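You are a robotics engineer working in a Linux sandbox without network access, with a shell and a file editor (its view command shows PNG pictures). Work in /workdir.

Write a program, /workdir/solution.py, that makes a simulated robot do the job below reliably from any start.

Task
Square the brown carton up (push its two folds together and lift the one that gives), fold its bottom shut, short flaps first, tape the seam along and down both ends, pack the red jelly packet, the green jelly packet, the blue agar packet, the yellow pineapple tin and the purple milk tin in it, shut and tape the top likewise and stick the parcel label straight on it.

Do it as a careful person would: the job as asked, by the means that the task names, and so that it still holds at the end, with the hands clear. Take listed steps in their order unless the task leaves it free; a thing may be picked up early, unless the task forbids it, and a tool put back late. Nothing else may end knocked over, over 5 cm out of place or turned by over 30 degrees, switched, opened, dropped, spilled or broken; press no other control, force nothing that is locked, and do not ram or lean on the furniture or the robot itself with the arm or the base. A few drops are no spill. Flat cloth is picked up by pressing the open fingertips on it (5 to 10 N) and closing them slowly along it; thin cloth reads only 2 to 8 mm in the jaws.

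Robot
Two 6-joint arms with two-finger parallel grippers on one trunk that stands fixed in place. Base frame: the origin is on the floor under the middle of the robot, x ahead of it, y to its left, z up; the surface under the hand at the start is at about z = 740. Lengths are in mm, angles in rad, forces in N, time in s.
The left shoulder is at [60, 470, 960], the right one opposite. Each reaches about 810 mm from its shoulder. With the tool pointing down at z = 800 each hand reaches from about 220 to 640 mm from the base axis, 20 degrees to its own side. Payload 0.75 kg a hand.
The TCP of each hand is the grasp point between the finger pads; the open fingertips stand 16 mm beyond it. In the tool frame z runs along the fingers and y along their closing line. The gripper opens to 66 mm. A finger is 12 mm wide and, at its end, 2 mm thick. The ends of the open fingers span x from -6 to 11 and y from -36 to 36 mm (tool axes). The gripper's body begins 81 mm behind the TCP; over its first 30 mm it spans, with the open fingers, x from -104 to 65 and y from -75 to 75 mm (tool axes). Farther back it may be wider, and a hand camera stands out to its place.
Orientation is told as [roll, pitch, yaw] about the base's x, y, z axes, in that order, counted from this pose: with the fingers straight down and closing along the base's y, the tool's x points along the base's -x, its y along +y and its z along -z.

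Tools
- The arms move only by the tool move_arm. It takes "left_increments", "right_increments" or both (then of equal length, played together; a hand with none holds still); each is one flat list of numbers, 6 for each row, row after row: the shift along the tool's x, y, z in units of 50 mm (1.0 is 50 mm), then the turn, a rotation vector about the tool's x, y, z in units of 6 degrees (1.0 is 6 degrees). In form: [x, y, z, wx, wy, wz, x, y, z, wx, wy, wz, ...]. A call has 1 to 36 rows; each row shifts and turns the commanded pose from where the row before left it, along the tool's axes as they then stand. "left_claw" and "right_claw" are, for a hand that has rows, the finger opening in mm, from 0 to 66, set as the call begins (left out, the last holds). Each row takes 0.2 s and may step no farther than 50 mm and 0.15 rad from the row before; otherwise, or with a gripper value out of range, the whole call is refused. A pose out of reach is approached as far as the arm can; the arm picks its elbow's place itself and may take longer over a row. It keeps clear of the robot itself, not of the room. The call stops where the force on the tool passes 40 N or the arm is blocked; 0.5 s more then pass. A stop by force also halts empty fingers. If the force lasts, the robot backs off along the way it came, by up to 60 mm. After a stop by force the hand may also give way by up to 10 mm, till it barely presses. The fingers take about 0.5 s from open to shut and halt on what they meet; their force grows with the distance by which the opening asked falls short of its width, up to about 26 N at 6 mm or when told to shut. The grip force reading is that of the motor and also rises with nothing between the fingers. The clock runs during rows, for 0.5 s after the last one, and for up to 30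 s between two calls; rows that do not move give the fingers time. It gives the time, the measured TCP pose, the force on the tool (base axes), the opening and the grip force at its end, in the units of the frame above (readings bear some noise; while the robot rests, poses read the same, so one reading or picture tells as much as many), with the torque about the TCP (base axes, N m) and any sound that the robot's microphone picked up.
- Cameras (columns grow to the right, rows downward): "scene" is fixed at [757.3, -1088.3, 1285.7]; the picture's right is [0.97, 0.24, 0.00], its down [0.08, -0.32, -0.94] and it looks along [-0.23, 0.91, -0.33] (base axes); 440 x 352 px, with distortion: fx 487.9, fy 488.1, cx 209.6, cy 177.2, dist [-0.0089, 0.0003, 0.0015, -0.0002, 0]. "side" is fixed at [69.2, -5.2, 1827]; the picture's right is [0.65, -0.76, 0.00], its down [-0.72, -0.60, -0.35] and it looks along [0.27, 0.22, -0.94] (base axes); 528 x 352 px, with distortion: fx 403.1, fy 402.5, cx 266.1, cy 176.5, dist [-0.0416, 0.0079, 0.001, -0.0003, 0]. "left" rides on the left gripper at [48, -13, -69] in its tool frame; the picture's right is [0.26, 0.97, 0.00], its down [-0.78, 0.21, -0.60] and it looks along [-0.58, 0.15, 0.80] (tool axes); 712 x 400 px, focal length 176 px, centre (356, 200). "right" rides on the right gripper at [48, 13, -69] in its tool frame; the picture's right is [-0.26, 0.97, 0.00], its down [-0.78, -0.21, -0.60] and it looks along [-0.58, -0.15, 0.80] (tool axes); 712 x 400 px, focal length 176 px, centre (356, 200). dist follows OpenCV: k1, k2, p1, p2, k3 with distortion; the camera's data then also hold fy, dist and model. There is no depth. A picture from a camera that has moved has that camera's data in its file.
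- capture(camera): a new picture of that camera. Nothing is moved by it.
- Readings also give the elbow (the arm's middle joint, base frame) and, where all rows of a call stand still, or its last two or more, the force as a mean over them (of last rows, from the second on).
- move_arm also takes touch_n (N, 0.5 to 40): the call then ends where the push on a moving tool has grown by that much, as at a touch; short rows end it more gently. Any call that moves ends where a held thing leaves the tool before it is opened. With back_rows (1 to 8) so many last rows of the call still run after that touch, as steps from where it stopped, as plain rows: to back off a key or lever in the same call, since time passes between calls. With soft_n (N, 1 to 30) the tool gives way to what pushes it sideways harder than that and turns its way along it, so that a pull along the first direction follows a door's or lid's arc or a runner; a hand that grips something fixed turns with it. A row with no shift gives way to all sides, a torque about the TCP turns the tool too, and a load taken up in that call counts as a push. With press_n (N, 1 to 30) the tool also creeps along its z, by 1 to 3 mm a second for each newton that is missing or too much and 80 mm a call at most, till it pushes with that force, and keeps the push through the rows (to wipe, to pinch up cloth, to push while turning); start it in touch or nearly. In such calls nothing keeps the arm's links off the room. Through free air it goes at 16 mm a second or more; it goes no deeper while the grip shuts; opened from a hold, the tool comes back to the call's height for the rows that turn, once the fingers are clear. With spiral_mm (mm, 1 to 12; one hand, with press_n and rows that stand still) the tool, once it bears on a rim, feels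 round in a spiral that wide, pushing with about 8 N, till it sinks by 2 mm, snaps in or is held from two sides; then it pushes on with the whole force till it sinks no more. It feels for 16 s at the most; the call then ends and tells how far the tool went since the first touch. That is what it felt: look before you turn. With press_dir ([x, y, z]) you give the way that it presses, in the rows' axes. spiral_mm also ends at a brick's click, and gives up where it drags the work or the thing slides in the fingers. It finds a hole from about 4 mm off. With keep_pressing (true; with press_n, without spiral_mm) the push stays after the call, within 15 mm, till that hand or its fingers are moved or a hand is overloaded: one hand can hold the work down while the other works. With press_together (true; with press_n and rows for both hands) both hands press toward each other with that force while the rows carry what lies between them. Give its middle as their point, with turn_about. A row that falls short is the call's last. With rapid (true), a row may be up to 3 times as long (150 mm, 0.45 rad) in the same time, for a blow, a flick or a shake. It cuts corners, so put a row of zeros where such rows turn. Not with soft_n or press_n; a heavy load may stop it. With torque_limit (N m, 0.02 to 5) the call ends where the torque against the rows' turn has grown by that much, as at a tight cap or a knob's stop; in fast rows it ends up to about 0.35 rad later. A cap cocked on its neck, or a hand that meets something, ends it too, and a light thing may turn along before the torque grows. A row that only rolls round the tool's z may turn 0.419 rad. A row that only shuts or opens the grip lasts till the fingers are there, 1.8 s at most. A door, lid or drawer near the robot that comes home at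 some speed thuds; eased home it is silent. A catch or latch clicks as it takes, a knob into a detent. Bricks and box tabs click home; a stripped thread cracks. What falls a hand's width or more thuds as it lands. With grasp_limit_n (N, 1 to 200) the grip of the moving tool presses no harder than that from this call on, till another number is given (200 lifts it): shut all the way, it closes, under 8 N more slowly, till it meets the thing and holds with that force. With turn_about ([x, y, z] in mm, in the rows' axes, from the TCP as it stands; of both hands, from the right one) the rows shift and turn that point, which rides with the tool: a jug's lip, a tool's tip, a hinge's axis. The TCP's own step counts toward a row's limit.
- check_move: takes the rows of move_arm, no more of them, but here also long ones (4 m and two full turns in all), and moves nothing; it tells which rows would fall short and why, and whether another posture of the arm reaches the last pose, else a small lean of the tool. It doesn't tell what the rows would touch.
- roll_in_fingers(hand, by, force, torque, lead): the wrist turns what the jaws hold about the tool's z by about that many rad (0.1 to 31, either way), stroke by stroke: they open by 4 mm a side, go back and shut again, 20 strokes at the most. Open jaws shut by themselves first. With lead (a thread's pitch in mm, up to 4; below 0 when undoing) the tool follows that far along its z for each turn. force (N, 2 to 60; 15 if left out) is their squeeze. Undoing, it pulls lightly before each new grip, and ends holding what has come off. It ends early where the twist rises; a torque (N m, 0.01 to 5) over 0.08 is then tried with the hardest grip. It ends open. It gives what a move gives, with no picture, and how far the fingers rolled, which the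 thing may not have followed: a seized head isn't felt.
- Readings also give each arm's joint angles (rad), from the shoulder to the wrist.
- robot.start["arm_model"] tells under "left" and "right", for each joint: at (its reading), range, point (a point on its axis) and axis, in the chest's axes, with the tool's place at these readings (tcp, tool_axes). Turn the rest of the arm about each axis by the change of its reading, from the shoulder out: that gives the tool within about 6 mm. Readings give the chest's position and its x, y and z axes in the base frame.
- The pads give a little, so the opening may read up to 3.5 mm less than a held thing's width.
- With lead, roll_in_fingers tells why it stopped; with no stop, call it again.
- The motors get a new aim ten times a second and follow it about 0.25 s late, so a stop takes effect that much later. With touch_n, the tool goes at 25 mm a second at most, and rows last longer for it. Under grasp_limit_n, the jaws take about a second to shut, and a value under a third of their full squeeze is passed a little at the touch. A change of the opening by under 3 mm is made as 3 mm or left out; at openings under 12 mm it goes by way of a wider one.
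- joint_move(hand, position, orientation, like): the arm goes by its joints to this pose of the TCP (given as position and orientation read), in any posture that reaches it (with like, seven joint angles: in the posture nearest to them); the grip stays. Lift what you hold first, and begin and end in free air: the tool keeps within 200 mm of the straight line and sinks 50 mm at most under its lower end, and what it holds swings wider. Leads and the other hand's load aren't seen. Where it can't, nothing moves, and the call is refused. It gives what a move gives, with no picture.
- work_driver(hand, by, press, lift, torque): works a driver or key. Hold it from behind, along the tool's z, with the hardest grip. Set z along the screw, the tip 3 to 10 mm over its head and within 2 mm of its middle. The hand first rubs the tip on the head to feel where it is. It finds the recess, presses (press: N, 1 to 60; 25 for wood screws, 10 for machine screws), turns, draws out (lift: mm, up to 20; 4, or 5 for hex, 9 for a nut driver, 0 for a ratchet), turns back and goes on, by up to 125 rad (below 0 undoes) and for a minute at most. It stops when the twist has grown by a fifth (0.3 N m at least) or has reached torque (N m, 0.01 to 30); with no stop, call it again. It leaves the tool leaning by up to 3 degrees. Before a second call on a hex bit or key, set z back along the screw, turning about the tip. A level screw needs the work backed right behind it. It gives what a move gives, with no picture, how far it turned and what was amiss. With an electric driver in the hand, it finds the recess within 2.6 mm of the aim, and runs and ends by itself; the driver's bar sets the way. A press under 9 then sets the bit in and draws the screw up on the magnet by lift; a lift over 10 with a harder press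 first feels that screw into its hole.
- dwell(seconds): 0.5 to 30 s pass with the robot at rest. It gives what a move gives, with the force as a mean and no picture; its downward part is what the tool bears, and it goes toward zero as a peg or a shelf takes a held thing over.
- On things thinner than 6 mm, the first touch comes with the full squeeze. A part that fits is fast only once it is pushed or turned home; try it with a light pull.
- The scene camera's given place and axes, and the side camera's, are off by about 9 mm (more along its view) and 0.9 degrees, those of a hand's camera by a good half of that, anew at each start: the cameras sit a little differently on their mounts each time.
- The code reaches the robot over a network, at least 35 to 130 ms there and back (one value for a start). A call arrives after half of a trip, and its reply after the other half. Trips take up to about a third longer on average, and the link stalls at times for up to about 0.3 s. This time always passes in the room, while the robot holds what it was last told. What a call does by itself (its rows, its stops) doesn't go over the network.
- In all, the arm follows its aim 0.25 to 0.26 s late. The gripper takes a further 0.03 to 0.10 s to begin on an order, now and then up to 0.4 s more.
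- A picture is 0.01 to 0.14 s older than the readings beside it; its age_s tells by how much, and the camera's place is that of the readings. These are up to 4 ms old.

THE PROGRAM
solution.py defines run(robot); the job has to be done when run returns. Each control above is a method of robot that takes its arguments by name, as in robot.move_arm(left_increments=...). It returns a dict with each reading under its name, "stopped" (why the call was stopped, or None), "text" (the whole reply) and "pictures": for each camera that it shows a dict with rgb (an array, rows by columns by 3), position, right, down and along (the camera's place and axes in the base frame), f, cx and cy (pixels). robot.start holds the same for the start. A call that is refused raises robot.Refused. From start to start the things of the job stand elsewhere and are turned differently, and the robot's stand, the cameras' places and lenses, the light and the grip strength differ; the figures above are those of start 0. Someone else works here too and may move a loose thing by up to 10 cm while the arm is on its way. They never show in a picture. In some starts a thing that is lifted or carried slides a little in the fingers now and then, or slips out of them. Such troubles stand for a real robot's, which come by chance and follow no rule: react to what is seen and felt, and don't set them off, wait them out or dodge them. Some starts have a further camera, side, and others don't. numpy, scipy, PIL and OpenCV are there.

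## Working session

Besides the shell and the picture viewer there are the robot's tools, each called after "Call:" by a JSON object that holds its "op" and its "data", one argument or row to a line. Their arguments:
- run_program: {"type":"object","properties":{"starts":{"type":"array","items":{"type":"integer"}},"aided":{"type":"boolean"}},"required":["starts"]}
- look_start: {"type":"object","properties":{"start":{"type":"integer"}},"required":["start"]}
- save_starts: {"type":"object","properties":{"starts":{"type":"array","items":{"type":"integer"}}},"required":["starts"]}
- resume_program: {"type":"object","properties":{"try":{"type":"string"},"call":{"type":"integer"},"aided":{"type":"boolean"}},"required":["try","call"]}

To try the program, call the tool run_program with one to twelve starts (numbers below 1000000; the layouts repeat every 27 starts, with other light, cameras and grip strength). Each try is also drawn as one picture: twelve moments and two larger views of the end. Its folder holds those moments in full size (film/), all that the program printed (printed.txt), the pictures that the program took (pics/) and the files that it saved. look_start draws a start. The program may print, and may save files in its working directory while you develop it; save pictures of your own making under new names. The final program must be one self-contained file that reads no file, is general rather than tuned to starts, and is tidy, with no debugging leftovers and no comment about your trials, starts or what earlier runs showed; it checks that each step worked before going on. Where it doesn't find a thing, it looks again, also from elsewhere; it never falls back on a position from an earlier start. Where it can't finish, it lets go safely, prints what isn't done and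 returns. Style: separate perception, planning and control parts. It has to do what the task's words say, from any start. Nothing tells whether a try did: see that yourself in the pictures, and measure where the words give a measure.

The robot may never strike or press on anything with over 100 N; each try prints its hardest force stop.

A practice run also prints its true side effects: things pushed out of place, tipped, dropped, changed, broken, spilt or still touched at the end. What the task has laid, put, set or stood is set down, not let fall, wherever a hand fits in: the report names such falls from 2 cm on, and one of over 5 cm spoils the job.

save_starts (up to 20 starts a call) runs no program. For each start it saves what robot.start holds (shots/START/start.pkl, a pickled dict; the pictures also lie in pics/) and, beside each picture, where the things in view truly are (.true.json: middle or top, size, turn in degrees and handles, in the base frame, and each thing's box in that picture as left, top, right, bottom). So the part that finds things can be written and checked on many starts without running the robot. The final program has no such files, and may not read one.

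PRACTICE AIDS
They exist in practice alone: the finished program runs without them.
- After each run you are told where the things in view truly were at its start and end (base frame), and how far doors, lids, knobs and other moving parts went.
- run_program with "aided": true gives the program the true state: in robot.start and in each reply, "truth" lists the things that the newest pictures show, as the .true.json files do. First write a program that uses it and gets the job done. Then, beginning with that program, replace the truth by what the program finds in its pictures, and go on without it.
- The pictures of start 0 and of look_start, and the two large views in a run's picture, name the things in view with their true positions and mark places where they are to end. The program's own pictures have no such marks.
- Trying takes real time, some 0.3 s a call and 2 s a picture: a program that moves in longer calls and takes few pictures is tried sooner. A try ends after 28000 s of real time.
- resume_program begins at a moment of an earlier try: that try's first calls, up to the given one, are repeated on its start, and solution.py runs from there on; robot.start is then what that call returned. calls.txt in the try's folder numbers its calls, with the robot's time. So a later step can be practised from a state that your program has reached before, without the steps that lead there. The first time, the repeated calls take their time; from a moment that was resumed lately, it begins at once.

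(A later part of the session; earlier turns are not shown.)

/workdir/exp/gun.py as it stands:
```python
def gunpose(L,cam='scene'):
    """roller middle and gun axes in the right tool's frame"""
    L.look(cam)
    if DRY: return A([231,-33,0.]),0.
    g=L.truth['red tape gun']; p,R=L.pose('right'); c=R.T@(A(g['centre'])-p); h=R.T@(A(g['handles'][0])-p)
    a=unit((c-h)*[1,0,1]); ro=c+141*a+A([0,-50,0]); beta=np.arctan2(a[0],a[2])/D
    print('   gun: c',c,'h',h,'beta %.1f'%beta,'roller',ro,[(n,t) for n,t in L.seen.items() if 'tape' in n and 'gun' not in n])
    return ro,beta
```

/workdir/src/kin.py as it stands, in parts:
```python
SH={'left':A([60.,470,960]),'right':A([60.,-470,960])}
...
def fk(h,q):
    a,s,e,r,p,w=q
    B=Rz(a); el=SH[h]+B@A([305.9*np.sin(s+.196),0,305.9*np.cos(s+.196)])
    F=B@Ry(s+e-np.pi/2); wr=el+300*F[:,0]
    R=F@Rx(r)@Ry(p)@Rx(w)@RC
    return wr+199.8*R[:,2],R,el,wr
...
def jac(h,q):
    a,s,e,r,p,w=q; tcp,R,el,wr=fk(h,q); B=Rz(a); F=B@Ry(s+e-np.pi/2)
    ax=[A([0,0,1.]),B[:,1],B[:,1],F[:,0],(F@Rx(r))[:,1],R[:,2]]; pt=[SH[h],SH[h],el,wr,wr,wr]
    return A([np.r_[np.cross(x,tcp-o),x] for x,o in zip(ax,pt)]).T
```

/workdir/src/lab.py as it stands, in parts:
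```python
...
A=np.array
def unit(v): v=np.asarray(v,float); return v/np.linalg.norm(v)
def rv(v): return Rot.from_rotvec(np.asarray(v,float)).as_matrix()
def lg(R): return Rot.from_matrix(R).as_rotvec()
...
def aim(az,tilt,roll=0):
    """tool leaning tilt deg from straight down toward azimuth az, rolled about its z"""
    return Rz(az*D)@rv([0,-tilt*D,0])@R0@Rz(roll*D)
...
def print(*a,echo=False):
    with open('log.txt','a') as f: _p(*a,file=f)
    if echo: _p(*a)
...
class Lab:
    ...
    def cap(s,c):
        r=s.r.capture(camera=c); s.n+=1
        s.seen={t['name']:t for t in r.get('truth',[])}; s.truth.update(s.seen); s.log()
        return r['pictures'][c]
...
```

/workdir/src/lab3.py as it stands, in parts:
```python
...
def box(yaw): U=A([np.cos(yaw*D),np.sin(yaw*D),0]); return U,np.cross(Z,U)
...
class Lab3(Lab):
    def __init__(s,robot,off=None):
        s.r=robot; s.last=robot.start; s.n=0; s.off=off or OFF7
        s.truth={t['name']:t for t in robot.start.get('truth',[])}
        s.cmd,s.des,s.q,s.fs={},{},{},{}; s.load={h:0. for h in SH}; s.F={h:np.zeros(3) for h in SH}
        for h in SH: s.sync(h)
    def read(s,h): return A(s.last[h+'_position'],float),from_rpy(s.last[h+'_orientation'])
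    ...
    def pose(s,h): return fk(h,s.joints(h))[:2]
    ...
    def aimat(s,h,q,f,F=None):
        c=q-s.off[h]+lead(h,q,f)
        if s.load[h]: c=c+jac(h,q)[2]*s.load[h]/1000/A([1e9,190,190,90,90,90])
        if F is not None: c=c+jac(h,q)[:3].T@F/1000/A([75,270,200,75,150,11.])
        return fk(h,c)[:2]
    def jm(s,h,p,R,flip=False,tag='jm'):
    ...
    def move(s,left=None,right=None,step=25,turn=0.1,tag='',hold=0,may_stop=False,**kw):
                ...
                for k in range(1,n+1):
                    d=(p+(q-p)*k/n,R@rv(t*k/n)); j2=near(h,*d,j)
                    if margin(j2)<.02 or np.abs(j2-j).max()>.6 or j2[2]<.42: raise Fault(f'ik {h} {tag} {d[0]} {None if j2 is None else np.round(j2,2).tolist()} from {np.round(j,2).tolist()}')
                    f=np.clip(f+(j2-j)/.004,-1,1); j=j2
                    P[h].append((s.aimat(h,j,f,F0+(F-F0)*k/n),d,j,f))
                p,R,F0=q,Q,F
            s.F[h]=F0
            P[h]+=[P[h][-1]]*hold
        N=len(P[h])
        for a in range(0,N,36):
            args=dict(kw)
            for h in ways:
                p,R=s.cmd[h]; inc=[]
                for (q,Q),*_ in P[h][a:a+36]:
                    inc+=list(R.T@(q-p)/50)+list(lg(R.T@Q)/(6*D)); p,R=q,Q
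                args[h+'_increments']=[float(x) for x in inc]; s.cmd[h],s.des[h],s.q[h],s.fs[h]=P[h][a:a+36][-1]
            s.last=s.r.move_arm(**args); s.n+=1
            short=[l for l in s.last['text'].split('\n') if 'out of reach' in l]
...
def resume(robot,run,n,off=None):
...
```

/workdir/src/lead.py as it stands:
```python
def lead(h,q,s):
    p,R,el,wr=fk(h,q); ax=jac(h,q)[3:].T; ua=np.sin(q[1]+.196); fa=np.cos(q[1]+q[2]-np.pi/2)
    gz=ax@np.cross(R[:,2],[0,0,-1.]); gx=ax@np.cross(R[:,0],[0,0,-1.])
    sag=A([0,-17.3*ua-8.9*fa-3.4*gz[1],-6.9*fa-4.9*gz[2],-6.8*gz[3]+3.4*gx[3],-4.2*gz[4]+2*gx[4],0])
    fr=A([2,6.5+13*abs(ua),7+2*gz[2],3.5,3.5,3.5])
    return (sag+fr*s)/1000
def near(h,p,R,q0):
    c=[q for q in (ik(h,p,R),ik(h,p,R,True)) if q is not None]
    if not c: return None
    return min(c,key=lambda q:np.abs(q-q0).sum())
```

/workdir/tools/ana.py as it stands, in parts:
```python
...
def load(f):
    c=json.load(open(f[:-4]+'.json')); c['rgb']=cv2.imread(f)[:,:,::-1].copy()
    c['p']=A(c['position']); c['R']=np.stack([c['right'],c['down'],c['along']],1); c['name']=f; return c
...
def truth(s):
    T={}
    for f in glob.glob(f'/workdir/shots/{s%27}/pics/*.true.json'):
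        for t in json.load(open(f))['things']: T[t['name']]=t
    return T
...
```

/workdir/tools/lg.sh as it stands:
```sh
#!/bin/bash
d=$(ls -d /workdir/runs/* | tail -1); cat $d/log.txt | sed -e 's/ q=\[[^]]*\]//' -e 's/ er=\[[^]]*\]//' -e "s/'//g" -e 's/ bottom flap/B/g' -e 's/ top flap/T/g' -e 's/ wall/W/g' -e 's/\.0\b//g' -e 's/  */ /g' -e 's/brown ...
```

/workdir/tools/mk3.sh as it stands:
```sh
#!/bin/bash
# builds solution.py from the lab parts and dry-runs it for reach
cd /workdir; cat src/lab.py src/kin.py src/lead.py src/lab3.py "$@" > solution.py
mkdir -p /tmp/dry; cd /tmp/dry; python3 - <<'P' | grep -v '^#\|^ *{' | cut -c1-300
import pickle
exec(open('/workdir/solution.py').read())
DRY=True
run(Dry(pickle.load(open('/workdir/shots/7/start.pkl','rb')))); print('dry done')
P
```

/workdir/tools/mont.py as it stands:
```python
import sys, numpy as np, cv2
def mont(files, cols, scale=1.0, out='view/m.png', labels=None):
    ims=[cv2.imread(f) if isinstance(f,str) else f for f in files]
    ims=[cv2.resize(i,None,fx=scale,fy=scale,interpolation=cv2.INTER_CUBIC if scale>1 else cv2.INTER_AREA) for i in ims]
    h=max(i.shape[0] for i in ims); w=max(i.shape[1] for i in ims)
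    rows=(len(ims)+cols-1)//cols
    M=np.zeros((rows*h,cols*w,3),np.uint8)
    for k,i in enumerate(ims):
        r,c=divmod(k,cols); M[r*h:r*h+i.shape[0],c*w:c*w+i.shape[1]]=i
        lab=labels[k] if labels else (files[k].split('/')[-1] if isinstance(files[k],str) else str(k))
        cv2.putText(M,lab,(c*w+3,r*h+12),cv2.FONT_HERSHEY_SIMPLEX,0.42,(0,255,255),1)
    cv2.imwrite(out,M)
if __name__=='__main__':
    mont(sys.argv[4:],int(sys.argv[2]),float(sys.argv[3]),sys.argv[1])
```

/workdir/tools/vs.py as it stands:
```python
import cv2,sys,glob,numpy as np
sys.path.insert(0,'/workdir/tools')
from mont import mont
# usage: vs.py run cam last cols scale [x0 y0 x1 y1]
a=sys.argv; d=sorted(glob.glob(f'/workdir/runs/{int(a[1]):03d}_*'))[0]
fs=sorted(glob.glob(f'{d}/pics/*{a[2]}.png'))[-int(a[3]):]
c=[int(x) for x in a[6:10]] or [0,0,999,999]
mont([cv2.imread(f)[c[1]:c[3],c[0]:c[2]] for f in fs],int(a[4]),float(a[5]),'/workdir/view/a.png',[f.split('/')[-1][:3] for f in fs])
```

```bash
cd /workdir; cat runs/034*/log.txt | cut -c1-230; python3 tools/vs.py 34 scene 4 4 0.7
```

```text
#95  r p=[ 374 -400  807] e=[-0.3 -2.2 -0.6] er=[ 0.  -0.8 -0.3] F=[1 0 2] g=50/0 q=[0.22, 0.23, 2.21, -0.0, 0.68, 0.06] 
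#96  r p=[ 374 -399  766] e=[-0.1 -1.4 -2.2] er=[ 0.  -0.7 -0.2] F=[1 0 2] g=50/0 q=[0.22, 0.36, 2.23, -0.0, 0.55, 0.06] 
#97 claw r p=[ 374 -399  765] e=[-0.7 -1.6 -2.8] er=[ 0.  -0.6 -0.3] F=[-2  0  1] g=22/27 q=[0.22, 0.36, 2.23, -0.0, 0.55, 0.06] 
#98  r p=[ 474 -381  990] e=[-1.9 -1.1 -1. ] er=[ 0.  -0.9 -0.1] F=[-8 -2 -6] g=22/27 q=[0.21, 0.22, 1.51, -0.0, 1.39, 0.04] 
#99  r p=[ 437 -381 1060] e=[-2.8 -1.2 -0.2] er=[ 0.  -1.1 -0.1] F=[ 2  1 -8] g=22/28 q=[0.23, 0.08, 1.47, -0.0, 1.57, 0.06] 
    {'back bottom flap': 90.3, 'back wall': 90.7, 'front bottom flap': 90.3, 'left bottom flap': 90.1, 'left wall': 89.3, 'right bottom flap': 90.0, 'right wall': 89.3} [('brown carton', [362.0, -39.0, 861.0], -52.0, 90), ('red ta
   gun: c [-35.2  16.4  96.5] h [-7.8 -0.1  7. ] beta -17.1 roller [-76.6 -33.6 231.3] []
#101  r p=[ 485 -381 1164] e=[-5.4 -1.2  4. ] er=[-0.2 -1.5  0. ] F=[1 1 0] g=22/27 q=[0.2, -0.18, 2.38, -0.01, -1.0, 0.0] 
    {'back bottom flap': 90.3, 'back wall': 90.7, 'front bottom flap': 90.3, 'left bottom flap': 90.1, 'left wall': 89.3, 'right bottom flap': 90.0, 'right wall': 89.3} [('brown carton', [362.0, -39.0, 861.0], -52.0, 90), ('red ta
   gun: c [96.6 16.8 11.3] h [ 4.3  0.6 22. ] beta 96.6 roller [236.7 -33.2  -5. ] []
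#103  r p=[ 485 -381 1165] e=[-4.6 -1.1  4.7] er=[-0.3 -1.6  0.1] F=[ 2  2 -9] g=22/27 q=[0.2, -0.35, 2.27, -0.03, -0.38, 0.02] 
    {'back bottom flap': 90.3, 'back wall': 90.7, 'front bottom flap': 90.3, 'left bottom flap': 90.1, 'left wall': 89.3, 'right bottom flap': 90.0, 'right wall': 89.3} [('brown carton', [362.0, -39.0, 861.0], -52.0, 90), ('red ta
   gun: c [97.8 16.   9.4] h [ 5.2 -0.3 20.9] beta 97.1 roller [237.7 -34.   -7.9] []
#105  r p=[ 308  147 1186] e=[-2.7 -3.6  6.1] er=[ 0.2 -1.3 -0.3] F=[ -3 -12  -6] g=22/27 q=[1.39, 0.53, 1.06, 1.52, -0.73, -1.53] 
    {'back bottom flap': 90.3, 'back wall': 90.6, 'front bottom flap': 90.3, 'left bottom flap': 90.1, 'left wall': 89.4, 'right bottom flap': 90.0, 'right wall': 89.4} [('brown carton', [362.0, -39.0, 861.0], -52.0, 90), ('red ta
   gun: c [99.2 18.7 12.4] h [ 6.6  1.8 23.4] beta 96.8 roller [239.2 -31.3  -4.2] []
    {'back bottom flap': 90.3, 'back wall': 90.6, 'front bottom flap': 90.3, 'left bottom flap': 90.1, 'left wall': 89.4, 'right bottom flap': 90.0, 'right wall': 89.4} [('brown carton', [362.0, -39.0, 861.0], -52.0, 90), ('red ta
```

View /workdir/view/a.png

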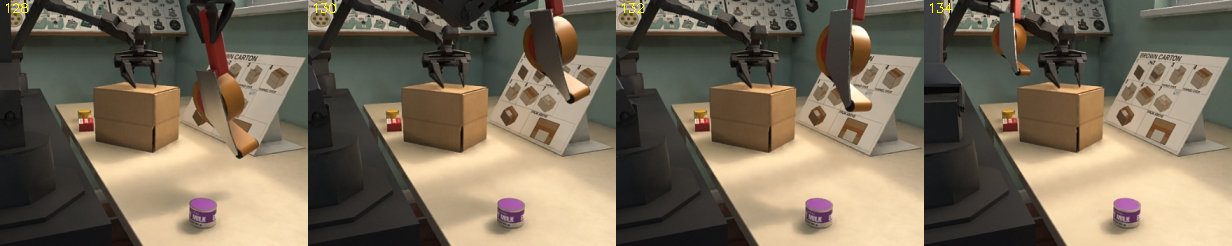

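```bash
cd /workdir; python3 - <<'E'
s=open('src/lab3.py').read()
s=s.replace("s.F={h:np.zeros(3) for h in SH}\n","s.F={h:np.zeros(3) for h in SH}; s.point={h:np.zeros(3) for h in SH}; s.com={h:np.zeros(3) for h in SH}\n")
old=s[s.index("        if s.load[h]:"):s.index("        return fk(h,c)[:2]")]
s=s.replace(old,"""        R=fk(h,q)[1]; F=np.zeros(3) if F is None else F; W=s.load[h]*Z
        c=c+jac(h,q).T@np.r_[F+W,np.cross(R@s.point[h],F)+np.cross(R@s.com[h],W)]/1000/A([75,270,200,75,150,11.])
""")
s=s.replace("c=c+jac(h,q).T@np.r_[F+W,np.cross(R@s.point[h],F)+np.cross(R@s.com[h],W)]/1000","c=c+jac(h,q).T@np.r_[F+W,np.cross(R@s.point[h],F)+np.cross(R@s.com[h],W)]/1000")
open('src/lab3.py','w').write(s)
E
cat >> exp/gun.py <<'E'
RO=A([238,-33,-6.])
def stroke(L,C,yaw,pitch=83):
    U,V=box(yaw); L.point['right']=RO; L.com['right']=A([105,10,5.]); L.load['right']=4
    def at(u,z,lean,fu=0,fz=0,v=0):
        R=rv(lean*D*V)@aim(yaw+90,pitch); return (C+u*U+v*V+z*Z-R@RO,R,fu*U+fz*Z)
    def lk(*cams):
        L.seen={}; seen={}
        for c in cams: L.cap(c); seen.update(L.seen)
        if DRY: return
        g=L.truth['red tape gun']; p,R=L.pose('right'); c=A(g['centre']); h=A(g['handles'][0]); d=c-h
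        a=unit(rv(-np.arctan2(16.5,93)*-1*np.cross(unit(d),-U)/np.linalg.norm(np.cross(unit(d),-U))*-1)@d); b=unit(-U-a*(a@-U)); ro=c+141*a-50*b
        t=L.truth['brown carton']; U2,V2=box(t['yaw']); C2=A([*t['centre'][:2],0])+76.5*V2; B=A([U2,V2,Z]); x=B@(ro-C2); am=R@rv([0,7*D,0])[:,0]
        print('   roller',x,'lean %.1f (hand %.1f) side %.1f'%(np.arctan2(-a@U,-a[2])/D,np.arctan2(-am@U,-am[2])/D,np.arcsin(a@V)/D),'box',C2[:2],t['yaw'],t['tilt'],[seen[n]['now'] for n in seen if 'k bottom' in n or 'front bottom' in n],[t for n,t in seen.items() if 'tape' in n and 'gun' not in n],'T',A(L.last['right_wrist_torque'])@V)
    return at,lk
E
cat > exp/g5.py <<'E'
DRY=False
def job(robot):
    L=resume(robot,34,107)
    at,lk=stroke(L,A([423,8,0.]),-52)
    L.move(right=[at(-150,930,-5),at(-145,850,-15)],step=15); lk('scene')
    L.move(right=at(-121,850,-15,3),step=4,hold=3); lk('scene')
    L.move(right=at(-121,850,-15,5),step=4,hold=3); lk('scene')
    L.move(right=at(-121,880,-15,4),step=4); lk('scene')
    L.move(right=at(-121,905,-15,4),step=4); lk('scene','left')
    L.move(right=[at(-118,916,-12,4,-3),at(-108,920,-10,3,-7),at(-90,920,-10,2,-8)],step=4); lk('scene','left')
    L.move(right=[at(-60,920,-10,2,-8)],step=4); lk('scene','left')
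    L.move(right=[at(-60,960,-10)],step=4); lk('scene','left')
E
tools/mk3.sh exp/gun.py exp/g5.py; grep -c . runs/034*/calls.txt; tail -2 runs/034*/calls.txt | cut -c1-100
```

```text
dry done
107
106 151.6 s capture
107 151.7 s capture
```

Call:
{"op": "resume_program", "data": {
  "try": "034_start7",
  "call": 107,
  "aided": true
}}

```text
start 7: the program ran to its end; ended at 154 s after 1 calls; force stops 0; side effects: pc carton back bottom is still touched; pc carton front bottom is still touched; pc gun is still touched; picture: runs/035_start7/film.png
truly, at the start (base frame, mm): brown carton middle [440.0, -13.0, 742.0], turned -96.0 degrees; red jelly packet middle [299.0, 198.0, 755.0], turned -99.0 degrees; brown carton inside top [401.0, -9.0, 818.0], turned -96.0 degrees; green jelly packet middle [414.0, 221.0, 755.0], turned -92.0 degrees; blue agar packet middle [407.0, 323.0, 752.0], turned -88.0 degrees; yellow pineapple tin middle [320.0, 332.0, 758.0], turned -97.0 degrees; purple milk tin middle [369.0, -496.0, 757.0], turned -90.0 degrees; parcel label middle [583.0, 287.0, 815.0], turned -105.0 degrees; brown carton back bottom flap middle [341.0, -153.0, 751.0], turned to 0.0 degrees (shut 90.0, open 0.0); brown carton front bottom flap middle [357.0, -4.0, 742.0], turned to 0.0 degrees (shut 90.0, open 0.0); brown carton left bottom flap middle [364.0, 26.0, 748.0], turned to 0.0 degrees (shut 90.0, open 0.0); brown carton back wall middle [425.0, -162.0, 751.0], turned to 178.0 degrees (shut 90.0, open 0.0); brown carton right bottom flap middle [342.0, -183.0, 744.0], turned to -0.0 degrees (shut 90.0, open 0.0); brown carton left wall middle [444.0, 17.0, 748.0], turned to 2.0 degrees (shut 90.0, open 0.0); brown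 carton right wall middle [421.0, -192.0, 744.0], turned to 2.0 degrees (shut 90.0, open 0.0); brown carton back top flap middle [508.0, -171.0, 751.0], turned to 0.0 degrees (shut 90.0, open 0.0)
truly, at the end (base frame, mm): brown carton middle [379.0, -27.0, 860.0], turned -52.0 degrees; red jelly packet middle [299.0, 198.0, 755.0], turned -99.0 degrees; brown carton inside top [439.0, 20.0, 899.0], turned -52.0 degrees; green jelly packet middle [414.0, 221.0, 755.0], turned -92.0 degrees; yellow pineapple tin middle [320.0, 332.0, 758.0], turned -97.0 degrees; purple milk tin middle [369.0, -496.0, 757.0], turned -90.0 degrees; parcel label middle [583.0, 287.0, 815.0], turned -105.0 degrees; brown carton right bottom flap middle [482.0, -34.0, 901.0], turned to 90.1 degrees (shut 90.0, open 0.0); brown carton front bottom flap middle [409.0, -3.0, 905.0], turned to 90.3 degrees (shut 90.0, open 0.0); brown carton back bottom flap middle [471.0, 43.0, 904.0], turned to 90.3 degrees (shut 90.0, open 0.0); brown carton right wall middle [505.0, -64.0, 859.0], turned to 89.5 degrees (shut 90.0, open 0.0); brown carton left bottom flap middle [398.0, 74.0, 901.0], turned to 90.1 degrees (shut 90.0, open 0.0); red tape gun middle [305.0, 188.0, 1058.0], turned -114.0 degrees; brown carton left wall middle [374.0, 104.0, 859.0], turned to 89.5 degrees (shut 90.0, open 0.0); brown carton right top flap middle [504.0, -65.0, 779.0], turned to -0.0 degrees (shut 90.0, open 0.0); brown carton back top flap middle [491.0, 60.0, 776.0], turned to 16.4 degrees (shut 90.0, open 0.0)
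truly, parts that move: brown carton back bottom flap turns from 90 (shut) to 0 (open) degrees: 0 at the start, 0 to 90.3 on the way, 90.3 at the end; brown carton front bottom flap turns from 90 (shut) to 0 (open) degrees: 0 at the start, 0 to 90.3 on the way, 90.3 at the end; brown carton left bottom flap turns from 90 (shut) to 0 (open) degrees: 0 at the start, 0 to 90.1 on the way, 90.1 at the end; brown carton back wall turns from 90 (shut) to 0 (open) degrees: 178 at the start, 178 to 178 on the way, 178 at the end; brown carton right bottom flap turns from 90 (shut) to 0 (open) degrees: -0 at the start, -0 to 90.1 on the way, 90.1 at the end; brown carton left wall turns from 90 (shut) to 0 (open) degrees: 2 at the start, 2 to 89.5 on the way, 89.5 at the end; brown carton right wall turns from 90 (shut) to 0 (open) degrees: 2 at the start, 2 to 89.5 on the way, 89.5 at the end; brown carton back top flap turns from 90 (shut) to 0 (open) degrees: 0 at the start, 0 to 16.4 on the way, 16.4 at the end
FAULT ['right hand out of reach, approached as far as the arm can: row 8 (row 8: the arm would meet the other arm; short by 12.0 mm and 0.017 rad)']
```

```bash
cd /workdir; tools/lg.sh | cut -c1-330; python3 tools/vs.py 35 scene 8 4 1.3 60 0 300 190
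```

```text
#108 r p=[ 311 195 1157] e=[ 7.2 -21.9 88. ] F=[-4 -9 10] g=22/27 
FAULT [right hand out of reach, approached as far as the arm can: row 8 (row 8: the arm would meet the other arm; short by 12 mm and 0.017 rad)]Traceback (most recent call last):
  File "/workdir/tools/vs.py", line 8, in <module>
    mont([cv2.imread(f)[c[1]:c[3],c[0]:c[2]] for f in fs],int(a[4]),float(a[5]),'/workdir/view/a.png',[f.split('/')[-1][:3] for f in fs])
    ~~~~^^^^^^^^^^^^^^^^^^^^^^^^^^^^^^^^^^^^^^^^^^^^^^^^^^^^^^^^^^^^^^^^^^^^^^^^^^^^^^^^^^^^^^^^^^^^^^^^^^^^^^^^^^^^^^^^^^^^^^^^^^^^^^^^^
  File "/workdir/tools/mont.py", line 5, in mont
    h=max(i.shape[0] for i in ims); w=max(i.shape[1] for i in ims)
ValueError: max() iterable argument is empty
```

View /workdir/view/a.png

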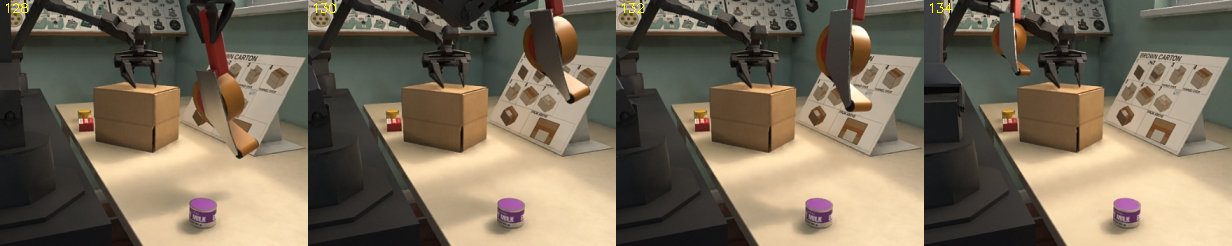

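```bash
cd /workdir; cat > exp/g5.py <<'E'
DRY=False
def job(robot):
    L=resume(robot,34,104)
    C=A([423,8,0.]); yaw=-52; U,V=box(yaw)
    def tip(u,v,z,az,tilt,F=(0,0)): R=aim(az,tilt); return (C+u*U+v*V+z*Z-R@A([0,0,16]),R,F[0]*V+F[1]*Z)
    L.move(left=[tip(40,0,985,-90,45),tip(25,0,985,-112,52)],left_claw=66)
    L.move(left=[tip(25,0,950,-112,52,(0,-3)),tip(25,0,912,-112,52,(0,-16))],step=8)
    at,lk=stroke(L,C,yaw)
    L.move(right=[((420,-250,1180),aim(38,83)),at(0,940,0,v=-140),at(-150,900,0,v=-140),at(-150,870,0,v=-60),at(-145,850,-10)]); lk('scene')
    L.move(right=at(-121,850,-10,3),step=4,hold=3); lk('scene')
    L.move(right=at(-121,850,-10,5),step=4,hold=3); lk('scene')
    L.move(right=at(-121,880,-10,4),step=4); lk('scene')
    L.move(right=at(-121,905,-10,4),step=4); lk('scene','left')
    L.move(right=[at(-118,916,-10,4,-3),at(-108,920,-10,3,-7),at(-90,920,-10,2,-8)],step=4); lk('scene','left')
    L.move(right=[at(-60,920,-10,2,-8)],step=4); lk('scene','left')
    L.move(right=[at(-60,960,-10)],step=4); lk('scene','left')
E
tools/mk3.sh exp/gun.py exp/g5.py
```

```text
FAULT ik right  [ 400.  -206.1 1179.1] [0.66, -0.4, 2.16, -0.09, -0.07, 0.09] from [0.55, -0.42, 2.17, -1.07, -0.12, 1.05]
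dry done
```

Call:
{"op": "resume_program", "data": {
  "try": "034_start7",
  "call": 104,
  "aided": true
}}

```text
start 7: the program crashed; ended at 145 s after 1 calls; force stops 0; side effects: pc carton back bottom is still touched; pc carton front bottom is still touched; pc gun is still touched; picture: runs/036_start7/film.png
truly, at the start (base frame, mm): brown carton middle [440.0, -13.0, 742.0], turned -96.0 degrees; red jelly packet middle [299.0, 198.0, 755.0], turned -99.0 degrees; brown carton inside top [401.0, -9.0, 818.0], turned -96.0 degrees; green jelly packet middle [414.0, 221.0, 755.0], turned -92.0 degrees; blue agar packet middle [407.0, 323.0, 752.0], turned -88.0 degrees; yellow pineapple tin middle [320.0, 332.0, 758.0], turned -97.0 degrees; purple milk tin middle [369.0, -496.0, 757.0], turned -90.0 degrees; parcel label middle [583.0, 287.0, 815.0], turned -105.0 degrees; brown carton back bottom flap middle [341.0, -153.0, 751.0], turned to 0.0 degrees (shut 90.0, open 0.0); brown carton front bottom flap middle [357.0, -4.0, 742.0], turned to 0.0 degrees (shut 90.0, open 0.0); brown carton left bottom flap middle [364.0, 26.0, 748.0], turned to 0.0 degrees (shut 90.0, open 0.0); brown carton back wall middle [425.0, -162.0, 751.0], turned to 178.0 degrees (shut 90.0, open 0.0); brown carton right bottom flap middle [342.0, -183.0, 744.0], turned to -0.0 degrees (shut 90.0, open 0.0); brown carton left wall middle [444.0, 17.0, 748.0], turned to 2.0 degrees (shut 90.0, open 0.0); brown carton right wall middle [421.0, -192.0, 744.0], turned to 2.0 degrees (shut 90.0, open 0.0); brown carton back top flap middle [508.0, -171.0, 751.0], turned to 0.0 degrees (shut 90.0, open 0.0)
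truly, at the end (base frame, mm): brown carton middle [362.0, -39.0, 861.0], turned -52.0 degrees; red jelly packet middle [299.0, 198.0, 755.0], turned -99.0 degrees; brown carton inside top [423.0, 8.0, 901.0], turned -52.0 degrees; green jelly packet middle [414.0, 221.0, 755.0], turned -92.0 degrees; yellow pineapple tin middle [320.0, 332.0, 758.0], turned -97.0 degrees; purple milk tin middle [369.0, -496.0, 757.0], turned -90.0 degrees; parcel label middle [583.0, 287.0, 815.0], turned -105.0 degrees; brown carton right bottom flap middle [466.0, -46.0, 903.0], turned to 90.0 degrees (shut 90.0, open 0.0); brown carton front bottom flap middle [392.0, -15.0, 907.0], turned to 90.3 degrees (shut 90.0, open 0.0); brown carton back bottom flap middle [454.0, 31.0, 907.0], turned to 90.3 degrees (shut 90.0, open 0.0); brown carton right wall middle [489.0, -77.0, 861.0], turned to 89.3 degrees (shut 90.0, open 0.0); brown carton left bottom flap middle [381.0, 62.0, 903.0], turned to 90.1 degrees (shut 90.0, open 0.0); red tape gun middle [494.0, -364.0, 1066.0], turned -155.0 degrees; brown carton left wall middle [358.0, 92.0, 861.0], turned to 89.3 degrees (shut 90.0, open 0.0); brown carton right top flap middle [489.0, -77.0, 781.0], turned to -0.0 degrees (shut 90.0, open 0.0); brown carton front top flap middle [362.0, -39.0, 778.0], turned to -0.5 degrees (shut 90.0, open 0.0)
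truly, parts that move: brown carton back bottom flap turns from 90 (shut) to 0 (open) degrees: 0 at the start, 0 to 90.3 on the way, 90.3 at the end; brown carton front bottom flap turns from 90 (shut) to 0 (open) degrees: 0 at the start, 0 to 90.3 on the way, 90.3 at the end; brown carton left bottom flap turns from 90 (shut) to 0 (open) degrees: 0 at the start, 0 to 90.1 on the way, 90.1 at the end; brown carton back wall turns from 90 (shut) to 0 (open) degrees: 178 at the start, 178 to 178 on the way, 178 at the end; brown carton right bottom flap turns from 90 (shut) to 0 (open) degrees: -0 at the start, -0 to 90 on the way, 90 at the end; brown carton left wall turns from 90 (shut) to 0 (open) degrees: 2 at the start, 2 to 89.3 on the way, 89.3 at the end; brown carton right wall turns from 90 (shut) to 0 (open) degrees: 2 at the start, 2 to 89.3 on the way, 89.3 at the end; brown carton back top flap turns from 90 (shut) to 0 (open) degrees: 0 at the start, 0 to 1.7 on the way, 1.7 at the end
Traceback (most recent call last):
  File "solution.py", line 238, in run
    try: job(robot)
         ~~~^^^^^^^
  File "solution.py", line 267, in job
    L.move(left=[tip(40,0,985,-90,45),tip(25,0,985,-112,52)],left_claw=66)
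    ~~~~~~^^^^^^^^^^^^^^^^^^^^^^^^^^^^^^^^^^^^^^^^^^^^^^^^^^^^^^^^^^^^^^^^
  File "solution.py", line 211, in move
    s.last=s.r.move_arm(**args); s.n+=1
           ~~~~~~~~~~~~^^^^^^^^
Refused: row 1 steps farther than a row can; nothing moved
```

```bash
cd /workdir; tools/lg.sh | cut -c1-330; python3 tools/vs.py 36 scene 8 4 1.3 60 0 300 190
```

```text
cat: /workdir/runs/036_start7/log.txt: No such file or directory
```

View /workdir/view/a.png

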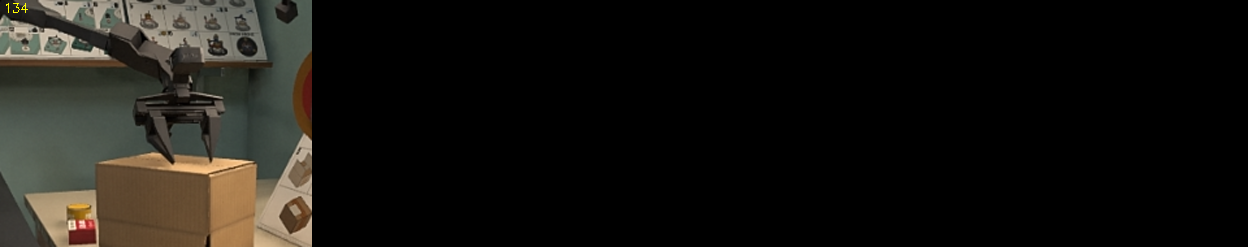

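```bash
cd /workdir; python3 - <<'E'
s=open('src/lab3.py').read()
s=s.replace("""        N=len(P[h])
""","""        Q={h:[] for h in ways}; prev=dict(s.cmd)
        for i in range(len(P[h])):
            n=int(max(np.ceil(max(np.linalg.norm(P[g][i][0][0]-prev[g][0])/48,np.linalg.norm(lg(prev[g][1].T@P[g][i][0][1]))/.145,1e-3)) for g in ways))
            for g in ways:
                (p,R),(q,S)=prev[g],P[g][i][0]; t=lg(R.T@S); prev[g]=(q,S)
                Q[g]+=[((p+(q-p)*k/n,R@rv(t*k/n)),*P[g][i][1:]) for k in range(1,n+1)]
        P=Q; N=len(P[h])
""")
open('src/lab3.py','w').write(s)
E
sed -i 's/((420,-250,1180),aim(38,83)),at(0,940,0,v=-140)/((450,-320,1130),aim(38,92)),((400,-200,1130),aim(38,92)),at(0,900,0,v=-150)/' exp/g5.py; sed -i 's/v=-140/v=-150/' exp/g5.py; tools/mk3.sh exp/gun.py exp/g5.py
```

```text
dry done
```

Call:
{"op": "resume_program", "data": {
  "try": "034_start7",
  "call": 104,
  "aided": true
}}

```text
start 7: the program ran to its end; ended at 151 s after 2 calls; force stops 1, the hardest at 43 N; side effects: pc carton front bottom is still touched; pc gun is still touched; pc carton back bottom is still touched; pc gun does not stay where it was left; picture: runs/037_start7/film.png
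truly, at the start (base frame, mm): brown carton middle [440.0, -13.0, 742.0], turned -96.0 degrees; red jelly packet middle [299.0, 198.0, 755.0], turned -99.0 degrees; brown carton inside top [401.0, -9.0, 818.0], turned -96.0 degrees; green jelly packet middle [414.0, 221.0, 755.0], turned -92.0 degrees; blue agar packet middle [407.0, 323.0, 752.0], turned -88.0 degrees; yellow pineapple tin middle [320.0, 332.0, 758.0], turned -97.0 degrees; purple milk tin middle [369.0, -496.0, 757.0], turned -90.0 degrees; parcel label middle [583.0, 287.0, 815.0], turned -105.0 degrees; brown carton back bottom flap middle [341.0, -153.0, 751.0], turned to 0.0 degrees (shut 90.0, open 0.0); brown carton front bottom flap middle [357.0, -4.0, 742.0], turned to 0.0 degrees (shut 90.0, open 0.0); brown carton left bottom flap middle [364.0, 26.0, 748.0], turned to 0.0 degrees (shut 90.0, open 0.0); brown carton back wall middle [425.0, -162.0, 751.0], turned to 178.0 degrees (shut 90.0, open 0.0); brown carton right bottom flap middle [342.0, -183.0, 744.0], turned to -0.0 degrees (shut 90.0, open 0.0); brown carton left wall middle [444.0, 17.0, 748.0], turned to 2.0 degrees (shut 90.0, open 0.0); brown carton right wall middle [421.0, -192.0, 744.0], turned to 2.0 degrees (shut 90.0, open 0.0); brown carton back top flap middle [508.0, -171.0, 751.0], turned to 0.0 degrees (shut 90.0, open 0.0)
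truly, at the end (base frame, mm): brown carton middle [355.0, -45.0, 861.0], turned -52.0 degrees; red jelly packet middle [299.0, 198.0, 755.0], turned -99.0 degrees; brown carton inside top [416.0, 3.0, 901.0], turned -52.0 degrees; green jelly packet middle [414.0, 221.0, 755.0], turned -92.0 degrees; yellow pineapple tin middle [320.0, 332.0, 758.0], turned -97.0 degrees; purple milk tin middle [369.0, -496.0, 757.0], turned -90.0 degrees; parcel label middle [583.0, 287.0, 815.0], turned -105.0 degrees; brown carton back bottom flap middle [450.0, 28.0, 923.0], turned to 64.7 degrees (shut 90.0, open 0.0); brown carton right bottom flap middle [459.0, -52.0, 904.0], turned to 88.2 degrees (shut 90.0, open 0.0); brown carton front bottom flap middle [383.0, -23.0, 923.0], turned to 65.6 degrees (shut 90.0, open 0.0); brown carton left bottom flap middle [374.0, 56.0, 904.0], turned to 88.3 degrees (shut 90.0, open 0.0); brown carton right wall middle [482.0, -82.0, 861.0], turned to 89.5 degrees (shut 90.0, open 0.0); red tape gun middle [495.0, -365.0, 1067.0], turned -149.0 degrees; brown carton left wall middle [351.0, 86.0, 861.0], turned to 89.5 degrees (shut 90.0, open 0.0); brown carton back top flap middle [478.0, 50.0, 778.0], turned to -1.4 degrees (shut 90.0, open 0.0); brown carton right top flap middle [482.0, -82.0, 781.0], turned to -0.0 degrees (shut 90.0, open 0.0)
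truly, parts that move: brown carton back bottom flap turns from 90 (shut) to 0 (open) degrees: 0 at the start, 0 to 90.3 on the way, 64.7 at the end; brown carton front bottom flap turns from 90 (shut) to 0 (open) degrees: 0 at the start, 0 to 90.3 on the way, 65.6 at the end; brown carton left bottom flap turns from 90 (shut) to 0 (open) degrees: 0 at the start, 0 to 90.1 on the way, 88.3 at the end; brown carton back wall turns from 90 (shut) to 0 (open) degrees: 178 at the start, 178 to 178 on the way, 178 at the end; brown carton right bottom flap turns from 90 (shut) to 0 (open) degrees: -0 at the start, -0 to 90 on the way, 88.2 at the end; brown carton left wall turns from 90 (shut) to 0 (open) degrees: 2 at the start, 2 to 89.5 on the way, 89.5 at the end; brown carton right wall turns from 90 (shut) to 0 (open) degrees: 2 at the start, 2 to 89.5 on the way, 89.5 at the end; brown carton back top flap turns from 90 (shut) to 0 (open) degrees: 0 at the start, -1.5 to 1.3 on the way, -1.4 at the end
FAULT stopped in row 10 (left hand): the force on the tool passed its limit at 43 N (the readings are from after the stop); the commanded pose is now the measured one
```

```bash
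cd /workdir; tools/lg.sh | cut -c1-330; python3 tools/vs.py 37 scene 8 4 1.3 60 0 300 190
```

```text
#105 l p=[442 -1 993] e=[-0.9 -1.1 -2.2] F=[-13 8 -2] g=66/0 
#106 l p=[446 0 950] e=[ 2.7 0.1 28.1] F=[-4 2 2] g=66/0 stopped in row 10 (left hand): the force on the tool passed its limit at 43 N (the reading
FAULT stopped in row 10 (left hand): the force on the tool passed its limit at 43 N (the readings are from after the stop); the commanded pose is now the measured one
```

View /workdir/view/a.png

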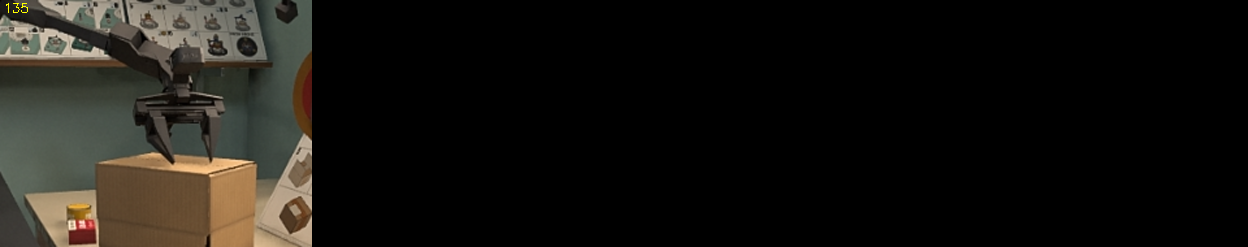

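```bash
cd /workdir; python3 - <<'E'
s=open('exp/g5.py').read()
a=s.index("    L.move(left=[tip(40"); b=s.index("    at,lk=")
s=s[:a]+"    L.move(left=[tip(40,0,918,-90,45,(0,-4)),tip(30,0,918,-108,50,(0,-4)),tip(30,0,914,-108,50,(0,-16))],step=4,turn=.05,left_claw=66)\n"+s[b:]
open('exp/g5.py','w').write(s)
E
tools/mk3.sh exp/gun.py exp/g5.py
```

```text
dry done
```

Call:
{"op": "resume_program", "data": {
  "try": "034_start7",
  "call": 104,
  "aided": true
}}

```text
start 7: the program ran to its end; ended at 172 s after 21 calls; force stops 0; side effects: pc carton back bottom is still touched; pc carton front bottom is still touched; pc gun is still touched; picture: runs/038_start7/film.png
truly, at the start (base frame, mm): brown carton middle [440.0, -13.0, 742.0], turned -96.0 degrees; red jelly packet middle [299.0, 198.0, 755.0], turned -99.0 degrees; brown carton inside top [401.0, -9.0, 818.0], turned -96.0 degrees; green jelly packet middle [414.0, 221.0, 755.0], turned -92.0 degrees; blue agar packet middle [407.0, 323.0, 752.0], turned -88.0 degrees; yellow pineapple tin middle [320.0, 332.0, 758.0], turned -97.0 degrees; purple milk tin middle [369.0, -496.0, 757.0], turned -90.0 degrees; parcel label middle [583.0, 287.0, 815.0], turned -105.0 degrees; brown carton back bottom flap middle [341.0, -153.0, 751.0], turned to 0.0 degrees (shut 90.0, open 0.0); brown carton front bottom flap middle [357.0, -4.0, 742.0], turned to 0.0 degrees (shut 90.0, open 0.0); brown carton left bottom flap middle [364.0, 26.0, 748.0], turned to 0.0 degrees (shut 90.0, open 0.0); brown carton back wall middle [425.0, -162.0, 751.0], turned to 178.0 degrees (shut 90.0, open 0.0); brown carton right bottom flap middle [342.0, -183.0, 744.0], turned to -0.0 degrees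 (shut 90.0, open 0.0); brown carton left wall middle [444.0, 17.0, 748.0], turned to 2.0 degrees (shut 90.0, open 0.0); brown carton right wall middle [421.0, -192.0, 744.0], turned to 2.0 degrees (shut 90.0, open 0.0); brown carton back top flap middle [508.0, -171.0, 751.0], turned to 0.0 degrees (shut 90.0, open 0.0)
truly, at the end (base frame, mm): brown carton middle [362.0, -39.0, 861.0], turned -52.0 degrees; red jelly packet middle [299.0, 198.0, 755.0], turned -99.0 degrees; brown carton inside top [422.0, 8.0, 901.0], turned -52.0 degrees; green jelly packet middle [414.0, 221.0, 755.0], turned -92.0 degrees; yellow pineapple tin middle [320.0, 332.0, 758.0], turned -97.0 degrees; purple milk tin middle [369.0, -496.0, 757.0], turned -90.0 degrees; parcel label middle [583.0, 287.0, 815.0], turned -105.0 degrees; brown carton back bottom flap middle [454.0, 30.0, 907.0], turned to 90.3 degrees (shut 90.0, open 0.0); brown carton right bottom flap middle [466.0, -47.0, 903.0], turned to 90.2 degrees (shut 90.0, open 0.0); brown carton front bottom flap middle [392.0, -16.0, 907.0], turned to 90.3 degrees (shut 90.0, open 0.0); brown carton left bottom flap middle [381.0, 61.0, 903.0], turned to 90.2 degrees (shut 90.0, open 0.0); brown carton back wall middle [485.0, 53.0, 861.0], turned to 90.9 degrees (shut 90.0, open 0.0); brown carton right wall middle [489.0, -77.0, 861.0], turned to 89.1 degrees (shut 90.0, open 0.0); red tape gun middle [366.0, 143.0, 1077.0], turned -98.0 degrees; brown carton left wall middle [358.0, 91.0, 861.0], turned to 89.1 degrees (shut 90.0, open 0.0); brown carton back top flap middle [484.0, 53.0, 778.0], turned to 1.2 degrees (shut 90.0, open 0.0)
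truly, parts that move: brown carton back bottom flap turns from 90 (shut) to 0 (open) degrees: 0 at the start, 0 to 90.3 on the way, 90.3 at the end; brown carton front bottom flap turns from 90 (shut) to 0 (open) degrees: 0 at the start, 0 to 90.3 on the way, 90.3 at the end; brown carton left bottom flap turns from 90 (shut) to 0 (open) degrees: 0 at the start, 0 to 90.2 on the way, 90.2 at the end; brown carton back wall turns from 90 (shut) to 0 (open) degrees: 178 at the start, 90.9 to 178 on the way, 90.9 at the end; brown carton right bottom flap turns from 90 (shut) to 0 (open) degrees: -0 at the start, -0 to 90.2 on the way, 90.2 at the end; brown carton left wall turns from 90 (shut) to 0 (open) degrees: 2 at the start, 2 to 89.3 on the way, 89.1 at the end; brown carton right wall turns from 90 (shut) to 0 (open) degrees: 2 at the start, 2 to 89.3 on the way, 89.1 at the end; brown carton back top flap turns from 90 (shut) to 0 (open) degrees: 0 at the start, 0 to 1.3 on the way, 1.2 at the end
```

```bash
cd /workdir; tools/lg.sh | cut -c1-330; python3 tools/vs.py 38 scene 8 4 1.3 60 0 300 190
```

```text
#105 l p=[444 -6 927] e=[-1.5 -1.9 2.4] F=[-4 2 21] g=66/0 
#106 r p=[ 314 199 1084] e=[-1.6 -2.7 7.9] F=[ -4 -18 -3] g=22/27 
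 roller [-145. 12.3 854.2] lean -9.4 (hand -9.4) side -10.8 box [422.3 8.1] -52 90 [90.3, 90.3] [] T 0.05835895829125312
#108 r p=[ 324 184 1075] e=[-7.1 1.1 -0.8] F=[ 0 16 -5] g=22/27 
 roller [-120. 16.8 848.1] lean -11.3 (hand -11.9) side -9.1 box [422.3 8.1] -52 90 [90.3, 90.3] [] T 0.5141882463565488
#110 r p=[ 328 182 1077] e=[-2.6 -1. 0.5] F=[ 0 16 -6] g=22/27 
 roller [-121.6 20.9 845.6] lean -9.5 (hand -12.6) side -8.6 box [422.3 8.1] -52 90 [90.3, 90.3] [] T 0.7545360180578641
#112 r p=[ 336 179 1104] e=[ 5. -3.6 -1.7] F=[ 0 7 -9] g=22/27 
 roller [-120.9 26. 871.9] lean -8.2 (hand -12.2) side -8.3 box [422.3 8.1] -52 90 [90.3, 90.3] [] T 0.4989166076355616
#114 r p=[ 335 179 1128] e=[ 4.6 -4.1 -2.7] F=[ 1 5 -8] g=22/27 
 roller [-120.1 25.4 894.9] lean -8.2 (hand -11.9) side -8.3 box [422.3 8.1] -52 90 [90.3, 90.3] [] T 0.4462167040438877
#117 r p=[ 343 163 1124] e=[ -6.7 4.3 -22.3] F=[ 3 16 -6] g=22/27 
 roller [-120.3 11.7 887.3] lean -4.1 (hand -8.1) side -10.8 box [422.3 8.1] -52 90 [90.3, 90.3] [] T 0.34968314080143165
#120 r p=[ 355 142 1125] e=[-13. 7.8 -21.3] F=[ 2 19 -4] g=24/27 
 roller [-120.4 8.6 883.9] lean 1.8 (hand -6.6) side -10.3 box [422.3 8.1] -52 90 [90.3, 90.3] [] T 0.7350800373932697
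#123 r p=[ 362 136 1181] e=[-6.6 1.7 -5.3] F=[-2 -8 -9] g=22/27 
 roller [-71.6 19.3 945.9] lean -8.2 (hand -8.3) side -8.3 box [422.3 8.1] -52 90 [90.3, 90.3] [] T 0.27703868019401606
```

View /workdir/view/a.png

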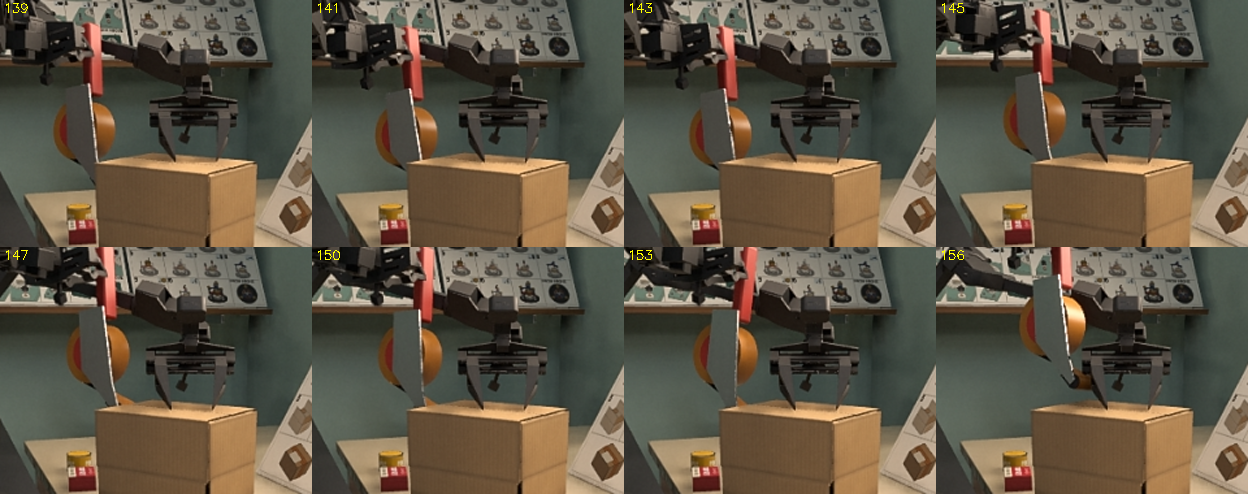

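```bash
cd /workdir; ls runs/038*/film | tail -4; python3 - <<'E'
import cv2
im=cv2.imread('runs/038_start7/film.png'); print(im.shape); cv2.imwrite('view/a.png',im[600:])
E
cat shots/7/pics/000_side.json; cat shots/7/pics/000_scene.json
```

```text
08_167s.png
09_169s.png
10_172s.png
11_172s.png
(1000, 1280, 3)
{"position": [-30.9, 126.8, 2134.3], "right": [-0.4154, -0.9097, 0.0], "down": [-0.8708, 0.3976, -0.2893], "along": [0.2631, -0.1202, -0.9572], "f": 452.2, "cx": 266.1, "cy": 176.5, "fy": 451.5, "dist": [-0.0416, 0.0079, 0.001, -0.0003, 0], "model": "radial", "age_s": 0.111}{"position": [71.8, -968.7, 1053.4], "right": [0.9357, -0.3529, 0.0], "down": [-0.0853, -0.2262, -0.9703], "along": [0.3424, 0.9079, -0.2417], "f": 487.9, "cx": 209.6, "cy": 177.2, "fy": 488.1, "dist": [-0.0089, 0.0003, 0.0015, -0.0002, 0], "model": "radial", "age_s": 0.074}
```

View /workdir/view/a.png

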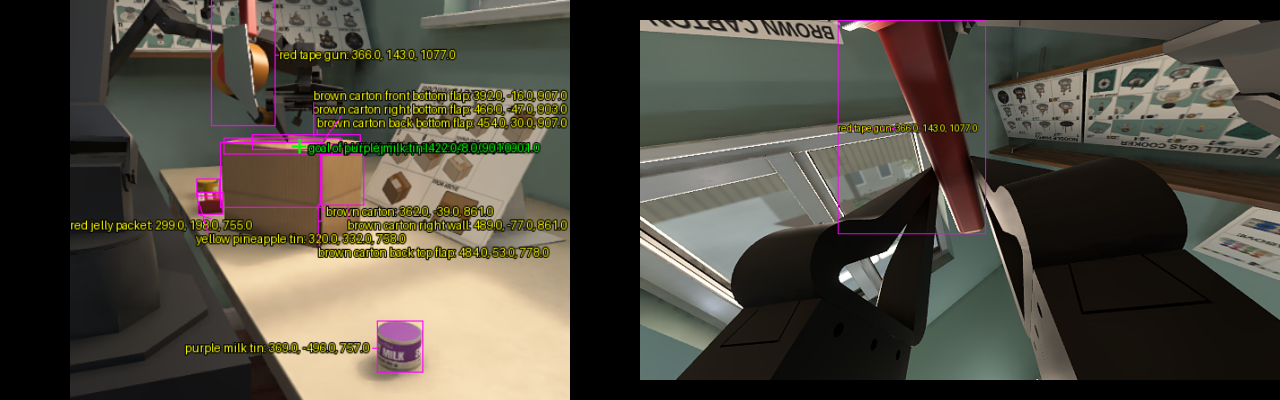

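```bash
cd /workdir; sed -i 's/pitch=83/pitch=97/' exp/gun.py; cat > exp/g6.py <<'E'
DRY=False
def job(robot):
    L=resume(robot,34,104)
    C=A([423,8,0.]); yaw=-52; U,V=box(yaw)
    def tip(u,v,z,az,tilt,F=(0,0)): R=aim(az,tilt); return (C+u*U+v*V+z*Z-R@A([0,0,16]),R,F[0]*V+F[1]*Z)
    L.move(left=[tip(40,0,922,-90,45,(0,-3)),tip(-70,0,922,-75,48,(0,-3)),tip(-70,0,914,-75,48,(0,-16))],step=6,turn=.05,left_claw=66)
    at,lk=stroke(L,C,yaw)
    L.move(right=[((480,-320,1160),aim(38,100)),at(150,960,10,v=-60),at(30,960,25)]); lk('scene','left')
    L.move(right=at(30,925,25),step=5); L.move(right=at(30,918,25,0,-8),step=3,hold=3); lk('scene','left')
    L.move(right=at(80,918,25,3,-8),step=4,hold=1); lk('scene','left')
    L.move(right=at(90,950,25),step=4,hold=1); lk('scene','left')
    L.move(right=[at(140,940,-20)],step=10); lk('scene','left')
E
tools/mk3.sh exp/gun.py exp/g6.py
```

```text
dry done
```

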